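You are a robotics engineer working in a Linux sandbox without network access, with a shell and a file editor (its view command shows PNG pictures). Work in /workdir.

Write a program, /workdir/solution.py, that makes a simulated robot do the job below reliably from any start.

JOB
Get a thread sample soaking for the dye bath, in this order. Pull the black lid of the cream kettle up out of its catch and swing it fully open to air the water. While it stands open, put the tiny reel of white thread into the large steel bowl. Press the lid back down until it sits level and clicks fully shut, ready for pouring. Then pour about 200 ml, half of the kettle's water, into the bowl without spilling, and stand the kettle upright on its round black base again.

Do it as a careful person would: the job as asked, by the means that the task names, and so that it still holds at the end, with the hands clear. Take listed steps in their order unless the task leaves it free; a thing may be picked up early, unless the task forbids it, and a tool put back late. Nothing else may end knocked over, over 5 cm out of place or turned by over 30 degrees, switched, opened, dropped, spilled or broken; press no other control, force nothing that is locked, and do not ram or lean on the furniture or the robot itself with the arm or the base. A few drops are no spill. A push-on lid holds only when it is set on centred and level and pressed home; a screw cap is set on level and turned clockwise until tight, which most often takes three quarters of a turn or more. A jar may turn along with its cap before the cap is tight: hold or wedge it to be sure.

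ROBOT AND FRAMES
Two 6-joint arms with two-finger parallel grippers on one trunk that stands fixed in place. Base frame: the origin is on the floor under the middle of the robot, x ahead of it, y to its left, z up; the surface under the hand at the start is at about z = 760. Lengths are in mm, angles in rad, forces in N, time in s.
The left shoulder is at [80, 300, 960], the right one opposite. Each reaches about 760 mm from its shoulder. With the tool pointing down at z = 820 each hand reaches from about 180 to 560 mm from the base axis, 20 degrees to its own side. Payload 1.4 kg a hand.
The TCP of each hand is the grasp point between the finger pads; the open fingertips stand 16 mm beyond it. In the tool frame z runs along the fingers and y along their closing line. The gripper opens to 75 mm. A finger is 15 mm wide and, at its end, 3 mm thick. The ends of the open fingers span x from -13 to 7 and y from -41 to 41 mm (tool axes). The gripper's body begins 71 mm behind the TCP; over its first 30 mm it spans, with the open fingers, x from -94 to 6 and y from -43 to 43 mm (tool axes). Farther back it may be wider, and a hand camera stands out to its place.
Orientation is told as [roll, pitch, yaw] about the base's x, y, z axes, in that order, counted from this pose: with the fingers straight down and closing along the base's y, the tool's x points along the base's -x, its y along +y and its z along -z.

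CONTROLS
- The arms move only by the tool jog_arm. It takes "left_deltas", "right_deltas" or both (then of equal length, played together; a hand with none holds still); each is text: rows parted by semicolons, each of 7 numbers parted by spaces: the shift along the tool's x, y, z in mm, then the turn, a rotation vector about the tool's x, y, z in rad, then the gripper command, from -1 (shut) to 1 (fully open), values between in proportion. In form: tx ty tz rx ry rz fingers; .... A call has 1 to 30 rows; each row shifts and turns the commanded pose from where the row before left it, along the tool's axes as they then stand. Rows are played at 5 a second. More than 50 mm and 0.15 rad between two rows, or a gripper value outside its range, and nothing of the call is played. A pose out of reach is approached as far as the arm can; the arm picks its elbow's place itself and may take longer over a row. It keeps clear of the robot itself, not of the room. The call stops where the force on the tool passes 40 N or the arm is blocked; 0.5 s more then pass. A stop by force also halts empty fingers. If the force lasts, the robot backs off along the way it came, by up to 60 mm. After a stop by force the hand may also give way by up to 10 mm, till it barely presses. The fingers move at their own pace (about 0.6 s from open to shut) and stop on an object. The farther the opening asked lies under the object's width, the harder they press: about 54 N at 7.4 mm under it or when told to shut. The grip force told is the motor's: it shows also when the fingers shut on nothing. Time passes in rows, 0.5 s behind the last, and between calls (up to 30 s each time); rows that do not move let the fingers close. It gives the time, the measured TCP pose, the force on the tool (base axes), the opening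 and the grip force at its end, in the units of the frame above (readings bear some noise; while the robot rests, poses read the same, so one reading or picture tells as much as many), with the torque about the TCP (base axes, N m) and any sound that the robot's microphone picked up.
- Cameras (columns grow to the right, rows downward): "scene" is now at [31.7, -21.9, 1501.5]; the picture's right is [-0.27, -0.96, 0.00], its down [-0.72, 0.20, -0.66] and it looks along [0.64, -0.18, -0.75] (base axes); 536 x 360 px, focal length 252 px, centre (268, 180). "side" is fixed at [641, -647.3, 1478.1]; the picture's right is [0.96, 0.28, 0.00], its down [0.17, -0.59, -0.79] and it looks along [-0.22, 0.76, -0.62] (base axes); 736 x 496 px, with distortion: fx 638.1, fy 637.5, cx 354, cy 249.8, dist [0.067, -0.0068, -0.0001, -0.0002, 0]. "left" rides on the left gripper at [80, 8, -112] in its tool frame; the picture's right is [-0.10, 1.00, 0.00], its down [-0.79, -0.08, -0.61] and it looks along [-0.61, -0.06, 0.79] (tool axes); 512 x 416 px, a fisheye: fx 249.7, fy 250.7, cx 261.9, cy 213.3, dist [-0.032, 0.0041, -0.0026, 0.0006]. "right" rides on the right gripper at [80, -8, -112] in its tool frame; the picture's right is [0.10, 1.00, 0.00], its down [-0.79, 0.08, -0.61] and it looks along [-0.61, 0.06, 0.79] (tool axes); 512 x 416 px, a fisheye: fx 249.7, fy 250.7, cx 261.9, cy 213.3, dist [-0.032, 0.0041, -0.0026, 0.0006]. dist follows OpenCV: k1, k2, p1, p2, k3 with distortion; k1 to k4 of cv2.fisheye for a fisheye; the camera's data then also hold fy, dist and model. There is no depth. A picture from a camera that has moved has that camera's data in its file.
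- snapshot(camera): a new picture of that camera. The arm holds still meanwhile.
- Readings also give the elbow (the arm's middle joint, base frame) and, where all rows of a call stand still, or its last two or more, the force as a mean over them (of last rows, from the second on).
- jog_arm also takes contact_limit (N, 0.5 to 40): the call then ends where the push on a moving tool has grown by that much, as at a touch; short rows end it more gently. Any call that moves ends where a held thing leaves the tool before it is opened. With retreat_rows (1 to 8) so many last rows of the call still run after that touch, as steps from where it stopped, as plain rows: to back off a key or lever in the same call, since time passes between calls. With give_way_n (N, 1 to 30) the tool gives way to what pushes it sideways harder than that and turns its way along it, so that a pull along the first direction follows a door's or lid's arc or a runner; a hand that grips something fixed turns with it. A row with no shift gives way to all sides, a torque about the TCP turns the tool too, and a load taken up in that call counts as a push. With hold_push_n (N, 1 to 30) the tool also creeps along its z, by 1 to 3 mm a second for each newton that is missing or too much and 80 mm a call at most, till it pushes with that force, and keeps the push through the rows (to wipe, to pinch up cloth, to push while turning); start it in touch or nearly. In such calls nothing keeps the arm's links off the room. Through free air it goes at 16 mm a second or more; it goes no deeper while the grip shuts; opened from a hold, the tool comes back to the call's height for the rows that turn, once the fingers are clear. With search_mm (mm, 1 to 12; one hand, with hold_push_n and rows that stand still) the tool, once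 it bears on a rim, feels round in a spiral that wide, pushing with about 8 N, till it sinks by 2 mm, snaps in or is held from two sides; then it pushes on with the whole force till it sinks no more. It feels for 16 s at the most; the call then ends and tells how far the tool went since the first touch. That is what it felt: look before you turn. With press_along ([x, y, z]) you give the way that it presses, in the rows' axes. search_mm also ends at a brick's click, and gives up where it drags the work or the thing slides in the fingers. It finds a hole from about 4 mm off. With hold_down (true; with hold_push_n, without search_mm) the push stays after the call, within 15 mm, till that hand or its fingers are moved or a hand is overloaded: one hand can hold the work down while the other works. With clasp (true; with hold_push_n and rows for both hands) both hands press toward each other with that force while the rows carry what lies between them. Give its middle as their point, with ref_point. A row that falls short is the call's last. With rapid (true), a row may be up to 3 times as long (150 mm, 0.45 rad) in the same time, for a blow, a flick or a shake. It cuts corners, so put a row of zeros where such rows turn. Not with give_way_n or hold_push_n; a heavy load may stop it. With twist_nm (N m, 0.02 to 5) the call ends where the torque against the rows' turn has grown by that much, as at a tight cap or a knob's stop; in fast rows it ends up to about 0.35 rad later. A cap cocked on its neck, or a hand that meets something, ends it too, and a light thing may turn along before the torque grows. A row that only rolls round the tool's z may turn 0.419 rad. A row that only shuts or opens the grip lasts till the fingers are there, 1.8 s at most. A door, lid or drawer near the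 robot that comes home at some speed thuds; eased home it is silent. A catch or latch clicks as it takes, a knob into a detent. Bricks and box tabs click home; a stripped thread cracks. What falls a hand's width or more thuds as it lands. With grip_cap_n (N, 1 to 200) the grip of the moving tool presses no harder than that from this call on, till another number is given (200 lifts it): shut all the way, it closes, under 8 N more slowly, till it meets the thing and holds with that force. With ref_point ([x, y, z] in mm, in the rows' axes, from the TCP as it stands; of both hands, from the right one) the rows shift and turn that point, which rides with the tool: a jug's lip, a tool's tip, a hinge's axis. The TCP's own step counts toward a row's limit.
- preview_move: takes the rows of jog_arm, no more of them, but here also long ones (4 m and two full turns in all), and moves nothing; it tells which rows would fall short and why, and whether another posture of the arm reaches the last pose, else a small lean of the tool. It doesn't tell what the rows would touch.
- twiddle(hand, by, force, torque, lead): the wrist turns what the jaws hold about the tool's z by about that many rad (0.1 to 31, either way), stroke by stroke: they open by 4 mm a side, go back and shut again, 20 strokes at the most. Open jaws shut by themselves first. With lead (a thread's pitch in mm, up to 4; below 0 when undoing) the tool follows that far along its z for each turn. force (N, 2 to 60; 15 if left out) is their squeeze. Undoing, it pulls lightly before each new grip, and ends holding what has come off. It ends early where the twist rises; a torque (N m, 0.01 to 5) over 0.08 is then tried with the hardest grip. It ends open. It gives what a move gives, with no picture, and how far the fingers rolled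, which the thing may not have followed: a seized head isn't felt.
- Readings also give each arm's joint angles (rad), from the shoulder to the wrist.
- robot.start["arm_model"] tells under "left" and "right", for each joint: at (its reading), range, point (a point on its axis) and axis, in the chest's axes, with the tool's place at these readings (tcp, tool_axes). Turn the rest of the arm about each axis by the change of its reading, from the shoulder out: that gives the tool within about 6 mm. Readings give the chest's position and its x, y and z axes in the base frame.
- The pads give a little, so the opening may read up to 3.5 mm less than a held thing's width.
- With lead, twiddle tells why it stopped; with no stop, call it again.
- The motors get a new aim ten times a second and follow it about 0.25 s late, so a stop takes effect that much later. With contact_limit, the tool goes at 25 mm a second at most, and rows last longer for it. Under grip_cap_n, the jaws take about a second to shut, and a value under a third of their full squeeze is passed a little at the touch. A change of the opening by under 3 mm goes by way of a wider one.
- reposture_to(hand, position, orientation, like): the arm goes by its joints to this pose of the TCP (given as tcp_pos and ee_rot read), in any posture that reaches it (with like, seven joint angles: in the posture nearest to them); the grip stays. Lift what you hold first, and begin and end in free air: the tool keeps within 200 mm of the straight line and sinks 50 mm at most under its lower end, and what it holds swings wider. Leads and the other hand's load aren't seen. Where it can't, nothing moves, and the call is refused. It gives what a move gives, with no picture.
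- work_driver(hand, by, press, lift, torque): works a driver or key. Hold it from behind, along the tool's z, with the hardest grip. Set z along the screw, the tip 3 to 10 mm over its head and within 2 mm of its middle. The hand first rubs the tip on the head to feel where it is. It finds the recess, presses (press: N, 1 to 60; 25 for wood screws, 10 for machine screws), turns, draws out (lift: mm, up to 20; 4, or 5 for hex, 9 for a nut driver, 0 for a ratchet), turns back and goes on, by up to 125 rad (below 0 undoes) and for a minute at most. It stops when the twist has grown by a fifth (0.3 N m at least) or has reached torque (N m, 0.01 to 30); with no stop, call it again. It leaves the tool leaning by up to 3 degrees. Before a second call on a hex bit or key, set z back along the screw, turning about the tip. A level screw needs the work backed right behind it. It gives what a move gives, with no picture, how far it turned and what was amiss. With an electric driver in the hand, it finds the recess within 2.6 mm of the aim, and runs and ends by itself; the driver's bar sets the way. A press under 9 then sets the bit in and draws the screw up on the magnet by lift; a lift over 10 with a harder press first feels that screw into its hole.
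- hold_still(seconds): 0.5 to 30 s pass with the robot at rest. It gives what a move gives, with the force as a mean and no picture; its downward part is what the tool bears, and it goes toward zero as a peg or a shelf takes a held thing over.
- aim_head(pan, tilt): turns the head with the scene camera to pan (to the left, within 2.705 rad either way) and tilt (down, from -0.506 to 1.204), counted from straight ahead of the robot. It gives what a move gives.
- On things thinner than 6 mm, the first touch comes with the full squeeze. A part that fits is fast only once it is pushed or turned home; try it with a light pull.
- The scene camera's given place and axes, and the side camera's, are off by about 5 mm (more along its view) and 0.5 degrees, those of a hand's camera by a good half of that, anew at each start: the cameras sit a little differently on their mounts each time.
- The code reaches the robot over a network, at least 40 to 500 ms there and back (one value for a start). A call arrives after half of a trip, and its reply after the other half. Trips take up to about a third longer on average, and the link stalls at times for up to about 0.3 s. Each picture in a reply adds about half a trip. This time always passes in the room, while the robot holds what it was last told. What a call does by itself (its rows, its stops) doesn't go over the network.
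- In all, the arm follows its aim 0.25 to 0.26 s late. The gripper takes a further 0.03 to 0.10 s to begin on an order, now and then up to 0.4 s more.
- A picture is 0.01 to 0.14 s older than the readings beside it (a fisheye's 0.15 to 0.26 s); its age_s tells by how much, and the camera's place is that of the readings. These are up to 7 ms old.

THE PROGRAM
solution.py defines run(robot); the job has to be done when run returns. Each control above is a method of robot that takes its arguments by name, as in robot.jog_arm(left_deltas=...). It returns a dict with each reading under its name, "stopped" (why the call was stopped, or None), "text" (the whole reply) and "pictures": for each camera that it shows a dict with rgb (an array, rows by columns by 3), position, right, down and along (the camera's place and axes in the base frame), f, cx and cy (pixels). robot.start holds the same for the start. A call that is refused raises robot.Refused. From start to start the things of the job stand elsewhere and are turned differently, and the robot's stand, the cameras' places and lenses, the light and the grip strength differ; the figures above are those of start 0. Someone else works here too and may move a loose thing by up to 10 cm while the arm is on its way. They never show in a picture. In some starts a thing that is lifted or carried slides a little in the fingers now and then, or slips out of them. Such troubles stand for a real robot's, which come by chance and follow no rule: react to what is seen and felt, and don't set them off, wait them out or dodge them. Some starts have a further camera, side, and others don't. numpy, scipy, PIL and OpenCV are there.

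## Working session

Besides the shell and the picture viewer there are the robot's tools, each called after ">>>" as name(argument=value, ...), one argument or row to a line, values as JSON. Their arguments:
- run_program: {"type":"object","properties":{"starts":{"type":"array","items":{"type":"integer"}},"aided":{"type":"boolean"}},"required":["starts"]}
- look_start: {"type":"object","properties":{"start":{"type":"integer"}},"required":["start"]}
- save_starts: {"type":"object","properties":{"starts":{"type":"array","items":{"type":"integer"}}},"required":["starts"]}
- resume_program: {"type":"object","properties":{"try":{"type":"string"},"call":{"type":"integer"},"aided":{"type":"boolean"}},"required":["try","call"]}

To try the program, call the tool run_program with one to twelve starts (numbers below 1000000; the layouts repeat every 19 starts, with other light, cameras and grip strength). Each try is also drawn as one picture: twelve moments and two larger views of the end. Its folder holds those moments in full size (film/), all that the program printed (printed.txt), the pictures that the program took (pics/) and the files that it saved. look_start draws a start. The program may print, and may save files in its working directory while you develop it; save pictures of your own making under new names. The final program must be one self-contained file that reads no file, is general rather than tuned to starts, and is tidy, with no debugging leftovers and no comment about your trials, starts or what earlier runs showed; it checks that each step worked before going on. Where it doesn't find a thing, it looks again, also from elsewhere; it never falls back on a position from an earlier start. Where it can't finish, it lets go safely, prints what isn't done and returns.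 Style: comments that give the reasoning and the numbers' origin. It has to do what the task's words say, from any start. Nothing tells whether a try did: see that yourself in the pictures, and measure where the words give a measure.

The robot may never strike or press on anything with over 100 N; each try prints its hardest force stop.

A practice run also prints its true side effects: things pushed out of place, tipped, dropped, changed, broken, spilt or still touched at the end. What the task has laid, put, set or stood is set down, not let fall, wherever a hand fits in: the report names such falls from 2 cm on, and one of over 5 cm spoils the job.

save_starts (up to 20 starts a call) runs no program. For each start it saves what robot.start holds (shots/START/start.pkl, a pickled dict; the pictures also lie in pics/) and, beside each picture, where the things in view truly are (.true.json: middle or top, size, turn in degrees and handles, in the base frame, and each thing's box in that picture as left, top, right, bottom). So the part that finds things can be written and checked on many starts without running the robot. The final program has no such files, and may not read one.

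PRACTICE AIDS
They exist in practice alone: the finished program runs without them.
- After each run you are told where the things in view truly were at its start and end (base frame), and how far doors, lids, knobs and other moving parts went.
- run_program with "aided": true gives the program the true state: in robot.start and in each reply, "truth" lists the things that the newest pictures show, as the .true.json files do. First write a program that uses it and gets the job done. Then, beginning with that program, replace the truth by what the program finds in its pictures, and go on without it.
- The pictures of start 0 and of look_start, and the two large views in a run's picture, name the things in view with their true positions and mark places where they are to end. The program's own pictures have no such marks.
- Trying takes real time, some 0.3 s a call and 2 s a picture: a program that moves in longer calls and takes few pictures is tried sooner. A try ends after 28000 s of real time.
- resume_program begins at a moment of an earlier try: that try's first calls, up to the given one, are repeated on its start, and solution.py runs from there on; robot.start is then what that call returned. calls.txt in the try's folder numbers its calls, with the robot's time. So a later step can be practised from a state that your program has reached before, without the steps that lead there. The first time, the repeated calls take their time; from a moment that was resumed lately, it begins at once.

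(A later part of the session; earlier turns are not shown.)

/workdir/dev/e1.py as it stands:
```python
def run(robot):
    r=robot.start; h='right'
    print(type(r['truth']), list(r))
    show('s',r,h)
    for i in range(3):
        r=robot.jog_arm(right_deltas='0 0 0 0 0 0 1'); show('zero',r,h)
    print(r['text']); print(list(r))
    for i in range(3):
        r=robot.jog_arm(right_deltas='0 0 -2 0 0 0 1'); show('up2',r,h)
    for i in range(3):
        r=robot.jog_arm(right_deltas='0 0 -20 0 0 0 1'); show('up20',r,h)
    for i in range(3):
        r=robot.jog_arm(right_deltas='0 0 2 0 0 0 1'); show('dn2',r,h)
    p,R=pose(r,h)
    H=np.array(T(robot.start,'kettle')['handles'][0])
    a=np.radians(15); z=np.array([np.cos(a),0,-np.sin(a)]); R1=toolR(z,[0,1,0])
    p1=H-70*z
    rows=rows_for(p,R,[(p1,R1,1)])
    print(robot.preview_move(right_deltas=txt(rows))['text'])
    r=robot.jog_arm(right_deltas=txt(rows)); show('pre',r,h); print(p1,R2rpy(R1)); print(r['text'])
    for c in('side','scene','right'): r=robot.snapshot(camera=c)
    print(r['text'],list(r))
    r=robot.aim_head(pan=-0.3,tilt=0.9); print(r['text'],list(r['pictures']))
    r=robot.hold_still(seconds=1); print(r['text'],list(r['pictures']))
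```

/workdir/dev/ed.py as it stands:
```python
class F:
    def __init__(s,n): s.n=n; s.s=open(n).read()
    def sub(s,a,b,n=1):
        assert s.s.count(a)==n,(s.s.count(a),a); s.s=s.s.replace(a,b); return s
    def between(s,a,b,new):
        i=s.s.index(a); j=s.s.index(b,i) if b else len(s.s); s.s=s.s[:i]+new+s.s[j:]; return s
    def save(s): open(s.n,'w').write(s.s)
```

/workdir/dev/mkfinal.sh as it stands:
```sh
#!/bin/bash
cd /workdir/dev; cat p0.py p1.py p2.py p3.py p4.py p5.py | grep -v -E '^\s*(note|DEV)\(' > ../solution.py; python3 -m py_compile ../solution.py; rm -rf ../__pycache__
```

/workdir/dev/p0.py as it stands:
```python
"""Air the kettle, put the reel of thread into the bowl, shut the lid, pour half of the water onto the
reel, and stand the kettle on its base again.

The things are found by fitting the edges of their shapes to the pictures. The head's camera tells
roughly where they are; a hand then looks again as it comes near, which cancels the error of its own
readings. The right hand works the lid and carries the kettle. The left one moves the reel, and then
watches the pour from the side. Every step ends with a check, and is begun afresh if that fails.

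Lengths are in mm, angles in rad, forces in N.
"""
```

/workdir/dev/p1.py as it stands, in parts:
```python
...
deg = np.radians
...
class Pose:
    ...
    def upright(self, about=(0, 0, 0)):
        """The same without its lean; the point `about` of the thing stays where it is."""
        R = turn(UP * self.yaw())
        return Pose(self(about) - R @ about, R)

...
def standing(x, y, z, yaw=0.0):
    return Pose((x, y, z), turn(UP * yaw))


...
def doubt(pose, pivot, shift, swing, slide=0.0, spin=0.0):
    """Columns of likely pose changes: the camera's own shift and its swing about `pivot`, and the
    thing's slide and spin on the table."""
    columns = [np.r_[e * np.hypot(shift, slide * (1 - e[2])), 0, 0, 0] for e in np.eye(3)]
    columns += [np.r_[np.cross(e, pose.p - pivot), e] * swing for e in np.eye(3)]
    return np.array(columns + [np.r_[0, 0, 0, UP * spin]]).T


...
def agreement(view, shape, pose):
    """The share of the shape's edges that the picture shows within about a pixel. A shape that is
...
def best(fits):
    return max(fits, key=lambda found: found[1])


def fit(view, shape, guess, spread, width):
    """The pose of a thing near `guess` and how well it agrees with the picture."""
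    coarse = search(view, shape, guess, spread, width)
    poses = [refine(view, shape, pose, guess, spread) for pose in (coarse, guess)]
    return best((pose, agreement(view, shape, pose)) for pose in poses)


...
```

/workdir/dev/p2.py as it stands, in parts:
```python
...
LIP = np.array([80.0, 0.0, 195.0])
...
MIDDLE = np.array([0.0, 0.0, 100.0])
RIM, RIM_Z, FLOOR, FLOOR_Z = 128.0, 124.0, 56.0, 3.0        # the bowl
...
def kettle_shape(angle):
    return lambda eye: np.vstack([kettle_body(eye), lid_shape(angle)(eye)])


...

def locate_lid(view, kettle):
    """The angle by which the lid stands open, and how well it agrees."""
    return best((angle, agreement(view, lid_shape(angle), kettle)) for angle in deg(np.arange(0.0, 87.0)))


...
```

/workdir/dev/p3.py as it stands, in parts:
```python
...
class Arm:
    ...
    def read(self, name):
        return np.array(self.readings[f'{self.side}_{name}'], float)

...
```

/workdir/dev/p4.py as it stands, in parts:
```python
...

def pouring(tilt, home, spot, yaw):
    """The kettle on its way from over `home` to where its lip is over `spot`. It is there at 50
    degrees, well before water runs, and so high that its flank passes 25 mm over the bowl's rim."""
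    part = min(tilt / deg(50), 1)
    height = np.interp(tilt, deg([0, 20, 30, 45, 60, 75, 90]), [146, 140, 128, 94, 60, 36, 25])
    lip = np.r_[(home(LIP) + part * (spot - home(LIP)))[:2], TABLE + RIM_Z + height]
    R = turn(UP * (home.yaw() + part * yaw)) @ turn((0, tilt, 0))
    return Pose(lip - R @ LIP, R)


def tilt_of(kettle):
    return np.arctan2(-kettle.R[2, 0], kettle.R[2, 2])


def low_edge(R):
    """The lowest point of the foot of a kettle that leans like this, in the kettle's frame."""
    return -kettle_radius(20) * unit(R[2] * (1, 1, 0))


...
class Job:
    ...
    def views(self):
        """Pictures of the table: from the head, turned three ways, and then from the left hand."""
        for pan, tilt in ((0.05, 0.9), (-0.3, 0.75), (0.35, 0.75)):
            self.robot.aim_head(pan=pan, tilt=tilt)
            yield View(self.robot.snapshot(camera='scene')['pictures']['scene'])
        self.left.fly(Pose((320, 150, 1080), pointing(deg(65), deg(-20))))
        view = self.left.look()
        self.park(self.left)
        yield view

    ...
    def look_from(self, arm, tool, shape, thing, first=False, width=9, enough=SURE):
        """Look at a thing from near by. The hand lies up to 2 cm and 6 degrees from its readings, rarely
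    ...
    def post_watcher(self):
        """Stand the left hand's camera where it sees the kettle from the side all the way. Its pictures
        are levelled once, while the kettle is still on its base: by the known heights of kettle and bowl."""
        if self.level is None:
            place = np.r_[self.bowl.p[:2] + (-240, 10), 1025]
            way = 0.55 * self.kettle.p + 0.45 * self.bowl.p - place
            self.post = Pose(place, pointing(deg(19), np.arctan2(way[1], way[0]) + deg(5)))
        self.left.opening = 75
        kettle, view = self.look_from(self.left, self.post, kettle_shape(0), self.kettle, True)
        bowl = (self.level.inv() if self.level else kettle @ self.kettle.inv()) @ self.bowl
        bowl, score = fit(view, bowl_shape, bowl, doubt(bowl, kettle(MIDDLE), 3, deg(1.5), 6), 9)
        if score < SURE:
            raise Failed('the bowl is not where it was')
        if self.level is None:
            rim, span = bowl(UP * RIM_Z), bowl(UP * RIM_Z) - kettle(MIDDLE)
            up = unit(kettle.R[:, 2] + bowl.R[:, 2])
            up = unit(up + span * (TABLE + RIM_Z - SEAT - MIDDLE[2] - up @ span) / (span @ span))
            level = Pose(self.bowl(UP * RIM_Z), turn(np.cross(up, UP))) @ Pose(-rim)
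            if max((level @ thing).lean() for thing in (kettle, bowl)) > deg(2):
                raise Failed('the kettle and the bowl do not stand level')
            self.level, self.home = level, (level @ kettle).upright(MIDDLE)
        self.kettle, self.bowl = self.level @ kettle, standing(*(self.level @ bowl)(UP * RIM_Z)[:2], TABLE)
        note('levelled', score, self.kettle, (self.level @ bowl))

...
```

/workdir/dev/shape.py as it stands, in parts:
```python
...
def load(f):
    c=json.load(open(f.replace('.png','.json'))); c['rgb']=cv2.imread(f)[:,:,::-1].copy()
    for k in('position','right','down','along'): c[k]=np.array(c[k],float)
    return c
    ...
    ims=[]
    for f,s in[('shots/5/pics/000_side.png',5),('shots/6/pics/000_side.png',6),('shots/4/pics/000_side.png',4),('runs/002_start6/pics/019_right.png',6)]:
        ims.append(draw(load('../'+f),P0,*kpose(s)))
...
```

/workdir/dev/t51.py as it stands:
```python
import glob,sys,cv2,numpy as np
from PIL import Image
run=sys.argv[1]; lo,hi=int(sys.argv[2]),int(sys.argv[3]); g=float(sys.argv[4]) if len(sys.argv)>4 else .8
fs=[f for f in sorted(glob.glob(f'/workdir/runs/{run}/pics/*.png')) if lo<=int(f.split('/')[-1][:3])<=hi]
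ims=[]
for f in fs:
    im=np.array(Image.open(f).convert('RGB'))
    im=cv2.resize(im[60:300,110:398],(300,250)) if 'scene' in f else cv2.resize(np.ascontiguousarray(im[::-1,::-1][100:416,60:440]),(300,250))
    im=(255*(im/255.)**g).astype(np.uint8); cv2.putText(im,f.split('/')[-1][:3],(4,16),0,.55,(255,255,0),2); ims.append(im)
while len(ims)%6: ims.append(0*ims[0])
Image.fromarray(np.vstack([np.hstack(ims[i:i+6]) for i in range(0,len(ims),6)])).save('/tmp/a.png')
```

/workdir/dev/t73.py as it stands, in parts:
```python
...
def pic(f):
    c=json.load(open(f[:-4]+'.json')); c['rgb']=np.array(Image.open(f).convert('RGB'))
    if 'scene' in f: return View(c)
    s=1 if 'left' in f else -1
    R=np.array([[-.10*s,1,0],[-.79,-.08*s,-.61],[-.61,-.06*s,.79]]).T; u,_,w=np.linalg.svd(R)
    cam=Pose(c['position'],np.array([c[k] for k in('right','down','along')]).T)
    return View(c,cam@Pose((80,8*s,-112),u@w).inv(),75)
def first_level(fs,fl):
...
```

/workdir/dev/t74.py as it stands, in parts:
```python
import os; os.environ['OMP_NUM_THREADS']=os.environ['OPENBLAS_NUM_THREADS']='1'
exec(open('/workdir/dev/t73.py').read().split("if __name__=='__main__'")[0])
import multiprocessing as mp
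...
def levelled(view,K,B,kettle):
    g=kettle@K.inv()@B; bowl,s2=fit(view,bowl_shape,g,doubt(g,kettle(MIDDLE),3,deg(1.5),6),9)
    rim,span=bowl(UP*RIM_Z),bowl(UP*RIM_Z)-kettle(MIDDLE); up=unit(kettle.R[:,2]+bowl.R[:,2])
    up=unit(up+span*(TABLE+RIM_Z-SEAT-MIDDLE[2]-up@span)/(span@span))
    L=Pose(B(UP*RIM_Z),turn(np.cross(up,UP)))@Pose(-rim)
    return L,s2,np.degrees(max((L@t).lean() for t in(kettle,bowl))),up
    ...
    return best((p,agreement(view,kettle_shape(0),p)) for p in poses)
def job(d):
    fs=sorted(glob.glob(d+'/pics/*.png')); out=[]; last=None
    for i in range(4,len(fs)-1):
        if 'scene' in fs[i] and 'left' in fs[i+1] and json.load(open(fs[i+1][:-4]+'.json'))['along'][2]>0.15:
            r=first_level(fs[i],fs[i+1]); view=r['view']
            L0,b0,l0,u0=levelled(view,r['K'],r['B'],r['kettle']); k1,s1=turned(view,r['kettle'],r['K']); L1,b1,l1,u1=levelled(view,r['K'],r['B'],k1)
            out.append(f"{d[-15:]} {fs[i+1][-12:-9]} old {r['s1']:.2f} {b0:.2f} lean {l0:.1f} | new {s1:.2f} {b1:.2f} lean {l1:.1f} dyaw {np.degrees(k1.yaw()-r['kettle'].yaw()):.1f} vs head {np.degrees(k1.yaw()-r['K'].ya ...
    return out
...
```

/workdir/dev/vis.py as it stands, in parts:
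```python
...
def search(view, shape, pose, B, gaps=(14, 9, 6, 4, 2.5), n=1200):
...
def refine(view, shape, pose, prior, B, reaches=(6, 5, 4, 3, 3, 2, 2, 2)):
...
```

```bash
cd /workdir/dev; cp p4.py p4_v12.py; cp p2.py p2_v12.py; python3 - <<'EOF'
from ed import F
F('p2.py').sub('''def locate_lid(view, kettle):
''', '''def best_turn(view, kettle):
    """Where the handle is hidden only the gauge tells how the shut kettle is turned, and a fit may catch
    on the wrong edges of its frame, some 11 degrees away. So the neighbouring turns are tried too."""
    shape, spread = kettle_shape(0), doubt(kettle, view.pivot, 11, deg(4), 5, 0.3)
    turned = [kettle @ standing(0, 0, 0, yaw) for yaw in deg([0, -8, 8, -16, 16])]
    poses = [refine(view, shape, pose, kettle, spread) for pose in turned]
    return max(poses, key=lambda pose: agreement(view, shape, pose))


def locate_lid(view, kettle):
''').save()
F('p4.py').sub('''        kettle, view = self.look_from(self.left, self.post, kettle_shape(0), self.kettle, True)
''', '''        kettle, view = self.look_from(self.left, self.post, kettle_shape(0), self.kettle, True)
        kettle = best_turn(view, kettle)
''').save()
EOF
cat > t75.py <<'EOF'
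# the tilt that each try reached, from its own pictures
exec(open('/workdir/dev/t74.py').read().split("def job(d)")[0])
src=open('/workdir/dev/p4.py').read(); exec(src[src.index('def pouring'):src.index('def low_edge')])
def job(d):
    fs=sorted(glob.glob(d+'/pics/*.png'))[4 if os.path.exists(d+'/pics/000_side.png') else 3:]
    calls=[l.split()[-1] for l in open(d+'/calls.txt') if l.strip()]; t=[float(l.split()[1]) for l in open(d+'/calls.txt') if l.strip()]
    h=max(i for i,c in enumerate(calls) if c=='hold_still' and t[i]-t[i-1]>7.5); peak=fs[calls[:h].count('snapshot')]
    out=[]
    for i in [i for i in range(len(fs)-1) if 'scene' in fs[i] and 'left' in fs[i+1] and fs[i]<peak and json.load(open(fs[i+1][:-4]+'.json'))['along'][2]>0.15]:
        r=first_level(fs[i],fs[i+1]); k=best_turn(r['view'],r['kettle']); L,b,lean,_=levelled(r['view'],r['K'],r['B'],k)
        out.append(f"{np.degrees(k.yaw()-r['kettle'].yaw()):.0f}/{lean:.1f}")
    home=(L@k).upright(MIDDLE); v=pic(peak); v.pose=L@v.pose; fits=[]
    for around,yaw in itertools.product(deg([15,35,55,70]),deg([0,10,-10,20])):
        g=pouring(deg(83),home,standing(*r['B'].p,home.yaw()+yaw-around)((60-RIM,0,0)),yaw)
        fits.append(fit(v,kettle_shape(0),g,doubt(g,g(MIDDLE),10,deg(5)),9))
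    P,s=best(fits); T=np.degrees(tilt_of(P))
    return f"{d[-15:]} turn/lean {' '.join(out)} | fit {s:.2f} tilt {T:.1f} -> {200+24*(T-83.1):.0f} ml; lip {np.linalg.norm((P(LIP)-r['B'].p)[:2]):.0f} mm from the bowl's middle"
if __name__=='__main__':
    with mp.Pool(2) as p:
        for o in p.imap(job,sorted(sum((glob.glob(f'/workdir/runs/{a}*') for a in sys.argv[1:]),[]))): print(o)
EOF
timeout 560 python3 t75.py 081 078_start298914; python3 t51.py 081_start368476 41 97 0.8
```

```text
078_start298914 turn/lean -11/0.4 | fit 0.71 tilt 83.1 -> 201 ml; lip 65 mm from the bowl's middle
081_start199815 turn/lean -0/0.7 | fit 0.71 tilt 82.9 -> 196 ml; lip 65 mm from the bowl's middle
081_start368476 turn/lean 0/0.6 | fit 0.72 tilt 83.2 -> 203 ml; lip 68 mm from the bowl's middle
081_start385132 turn/lean 0/0.5 | fit 0.73 tilt 82.7 -> 190 ml; lip 65 mm from the bowl's middle
081_start389676 turn/lean 0/0.6 | fit 0.71 tilt 82.9 -> 194 ml; lip 67 mm from the bowl's middle
081_start486052 turn/lean -0/0.7 | fit 0.72 tilt 83.2 -> 203 ml; lip 67 mm from the bowl's middle
081_start535660 turn/lean -0/0.6 | fit 0.70 tilt 83.3 -> 205 ml; lip 66 mm from the bowl's middle
081_start710813 turn/lean -0/0.4 | fit 0.75 tilt 83.2 -> 202 ml; lip 67 mm from the bowl's middle
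081_start751989 turn/lean -0/0.5 | fit 0.69 tilt 83.0 -> 197 ml; lip 68 mm from the bowl's middle
081_start796399 turn/lean 0/0.6 | fit 0.70 tilt 83.0 -> 198 ml; lip 67 mm from the bowl's middle
081_start802984 turn/lean -11/0.5 -11/0.4 0/0.5 -11/0.4 -11/0.4 | fit 0.71 tilt 83.0 -> 197 ml; lip 66 mm from the bowl's middle
081_start968939 turn/lean -0/0.5 | fit 0.74 tilt 83.2 -> 203 ml; lip 67 mm from the bowl's middle
081_start996756 turn/lean -0/0.6 | fit 0.71 tilt 83.5 -> 210 ml; lip 68 mm from the bowl's middle
```

View /tmp/a.png

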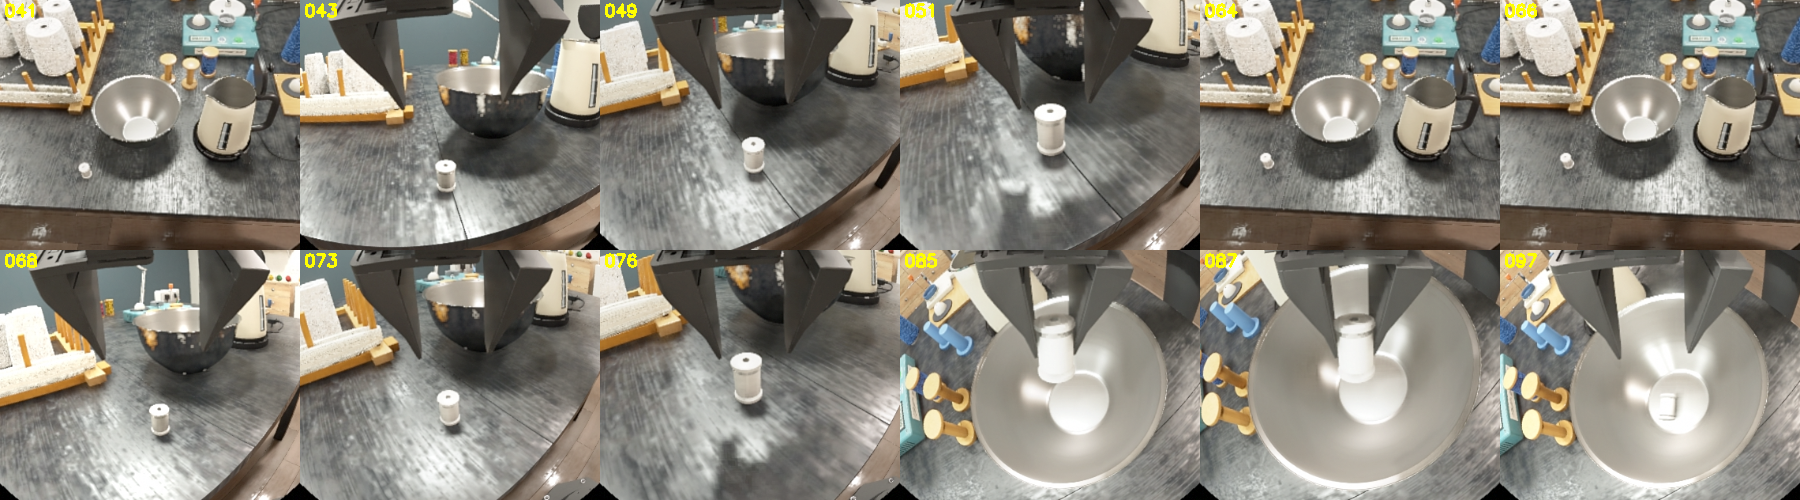

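```bash
cd /workdir/dev && ./mkfinal.sh && cp ../solution.py final_v8.py && md5sum ../solution.py final_v7.py final_v8.py && diff final_v7.py final_v8.py; awk 'length>118' ../solution.py | head; grep -n -i -E "note\(|DEV|truth|start [0-9]|open\(" ../solution.py | head -20; wc -l ../solution.py; python3 -m pyflakes ../solution.py 2>&1 | head
```

```text
62fee37f03de859894b240a7fef4d1ee  ../solution.py
1fe1bde2341e0016d8b13ab649e791de  final_v7.py
62fee37f03de859894b240a7fef4d1ee  final_v8.py
486a487,495
> def best_turn(view, kettle):
>     """Where the handle is hidden only the gauge tells how the shut kettle is turned, and a fit may catch
>     on the wrong edges of its frame, some 11 degrees away. So the neighbouring turns are tried too."""
>     shape, spread = kettle_shape(0), doubt(kettle, view.pivot, 11, deg(4), 5, 0.3)
>     turned = [kettle @ standing(0, 0, 0, yaw) for yaw in deg([0, -8, 8, -16, 16])]
>     poses = [refine(view, shape, pose, kettle, spread) for pose in turned]
>     return max(poses, key=lambda pose: agreement(view, shape, pose))
> 
> 
1036a1046
>         kettle = best_turn(view, kettle)
1299 ../solution.py
python3.13: No module named pyflakes
```

```bash
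cd /workdir; ls; ls runs | sed -E 's/.*[^0-9]([0-9]+)$/\1/' | sort -n | uniq | tr '\n' ' '; echo; ls runs | tail -15; echo; ls shots | tr '\n' ' '; python3 -c "print(802984%19, 368476%19, 259486%19, 450413%19)"
```

```text
dev
pics
runs
shots
solution.py
start0
0 1 2 3 4 5 6 7 8 9 10 11 12 13 14 15 16 17 18 20 21 24 34 35 36 39 1003 2011 3027 4040 5101 6202 7303 8404 9505 10606 11707 12808 13909 15010 16111 17212 18313 19414 20515 21616 30022 30057 30077 30097 30104 86500 90246 102104 105531 117265 141447 142215 150602 176572 182653 194323 195441 199815 200184 259486 279875 298914 303773 306486 325440 326205 368476 376049 377374 385132 389676 450413 466887 486052 502906 510724 522437 535660 543107 543143 557117 570663 600608 608048 617890 642638 646768 659255 665641 668852 671745 694535 710813 714649 721643 732590 734971 747113 747573 751989 754442 757614 774134 787288 796399 799391 802984 808703 809761 813735 816180 832169 836260 844135 861482 911323 911570 916736 923221 937871 957723 960721 962232 968939 970864 980341 996756 
080_start642638
080_start808703
080_start816180
081_start199815
081_start368476
081_start385132
081_start389676
081_start486052
081_start535660
081_start710813
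081_start751989
081_start796399
081_start802984
081_start968939
081_start996756

0 1 10 11 12 13 14 15 16 17 18 2 3 30001 30002 30003 30004 30005 30006 30007 30008 30009 30010 30011 30012 30013 30014 30015 30016 30017 30018 30019 30020 30021 30022 30023 30024 30025 30026 30027 30028 30029 30030 30031 30032 30033 30034 30035 30036 30037 30038 30039 30040 30041 30042 30043 30044 30045 30046 30047 30048 30049 30050 30051 30052 30053 30054 30055 30056 30057 30058 30059 30060 30061 30062 30063 30064 30065 30066 30067 30068 30069 30070 30071 30072 30073 30074 30075 30076 30077 30078 30079 30080 30081 30082 30083 30084 30085 30086 30087 30088 30089 30090 30091 30092 30093 30094 30095 30096 30097 30098 30099 30100 30101 30102 30103 30104 30105 30106 30107 30108 30109 30110 30111 30112 30113 30114 30115 30116 30117 30118 30119 30120 4 5 6 7 8 9 6 9 3 18
```

```bash
cd /workdir; python3 - <<'E'
import os,re,random
used={int(re.search(r'(\d+)$',d).group(1)) for d in os.listdir('runs') if re.search(r'(\d+)$',d)}|{int(d) for d in os.listdir('shots') if d.isdigit()}
last={int(re.search(r'(\d+)$',d).group(1))%19 for d in os.listdir('runs') if d.startswith('081')}
print(sorted(last))
want=[6]+[l for l in range(19) if l not in last]
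r=random.Random()
while len(want)<12: 
    l=r.randrange(19)
    if l not in want: want.append(l)
out=[]
for l in want[:12]:
    while True:
        s=r.randrange(40000,1000000)
        if s%19==l and s not in used: out.append(s); break
print(want,out)
E
```

```text
[2, 4, 5, 6, 7, 9, 11, 12, 13, 14, 15, 16]
[6, 0, 1, 3, 8, 10, 17, 18, 4, 5, 15, 16] [172621, 945098, 359462, 955532, 851227, 754842, 836530, 430045, 872503, 490585, 296472, 691502]
```

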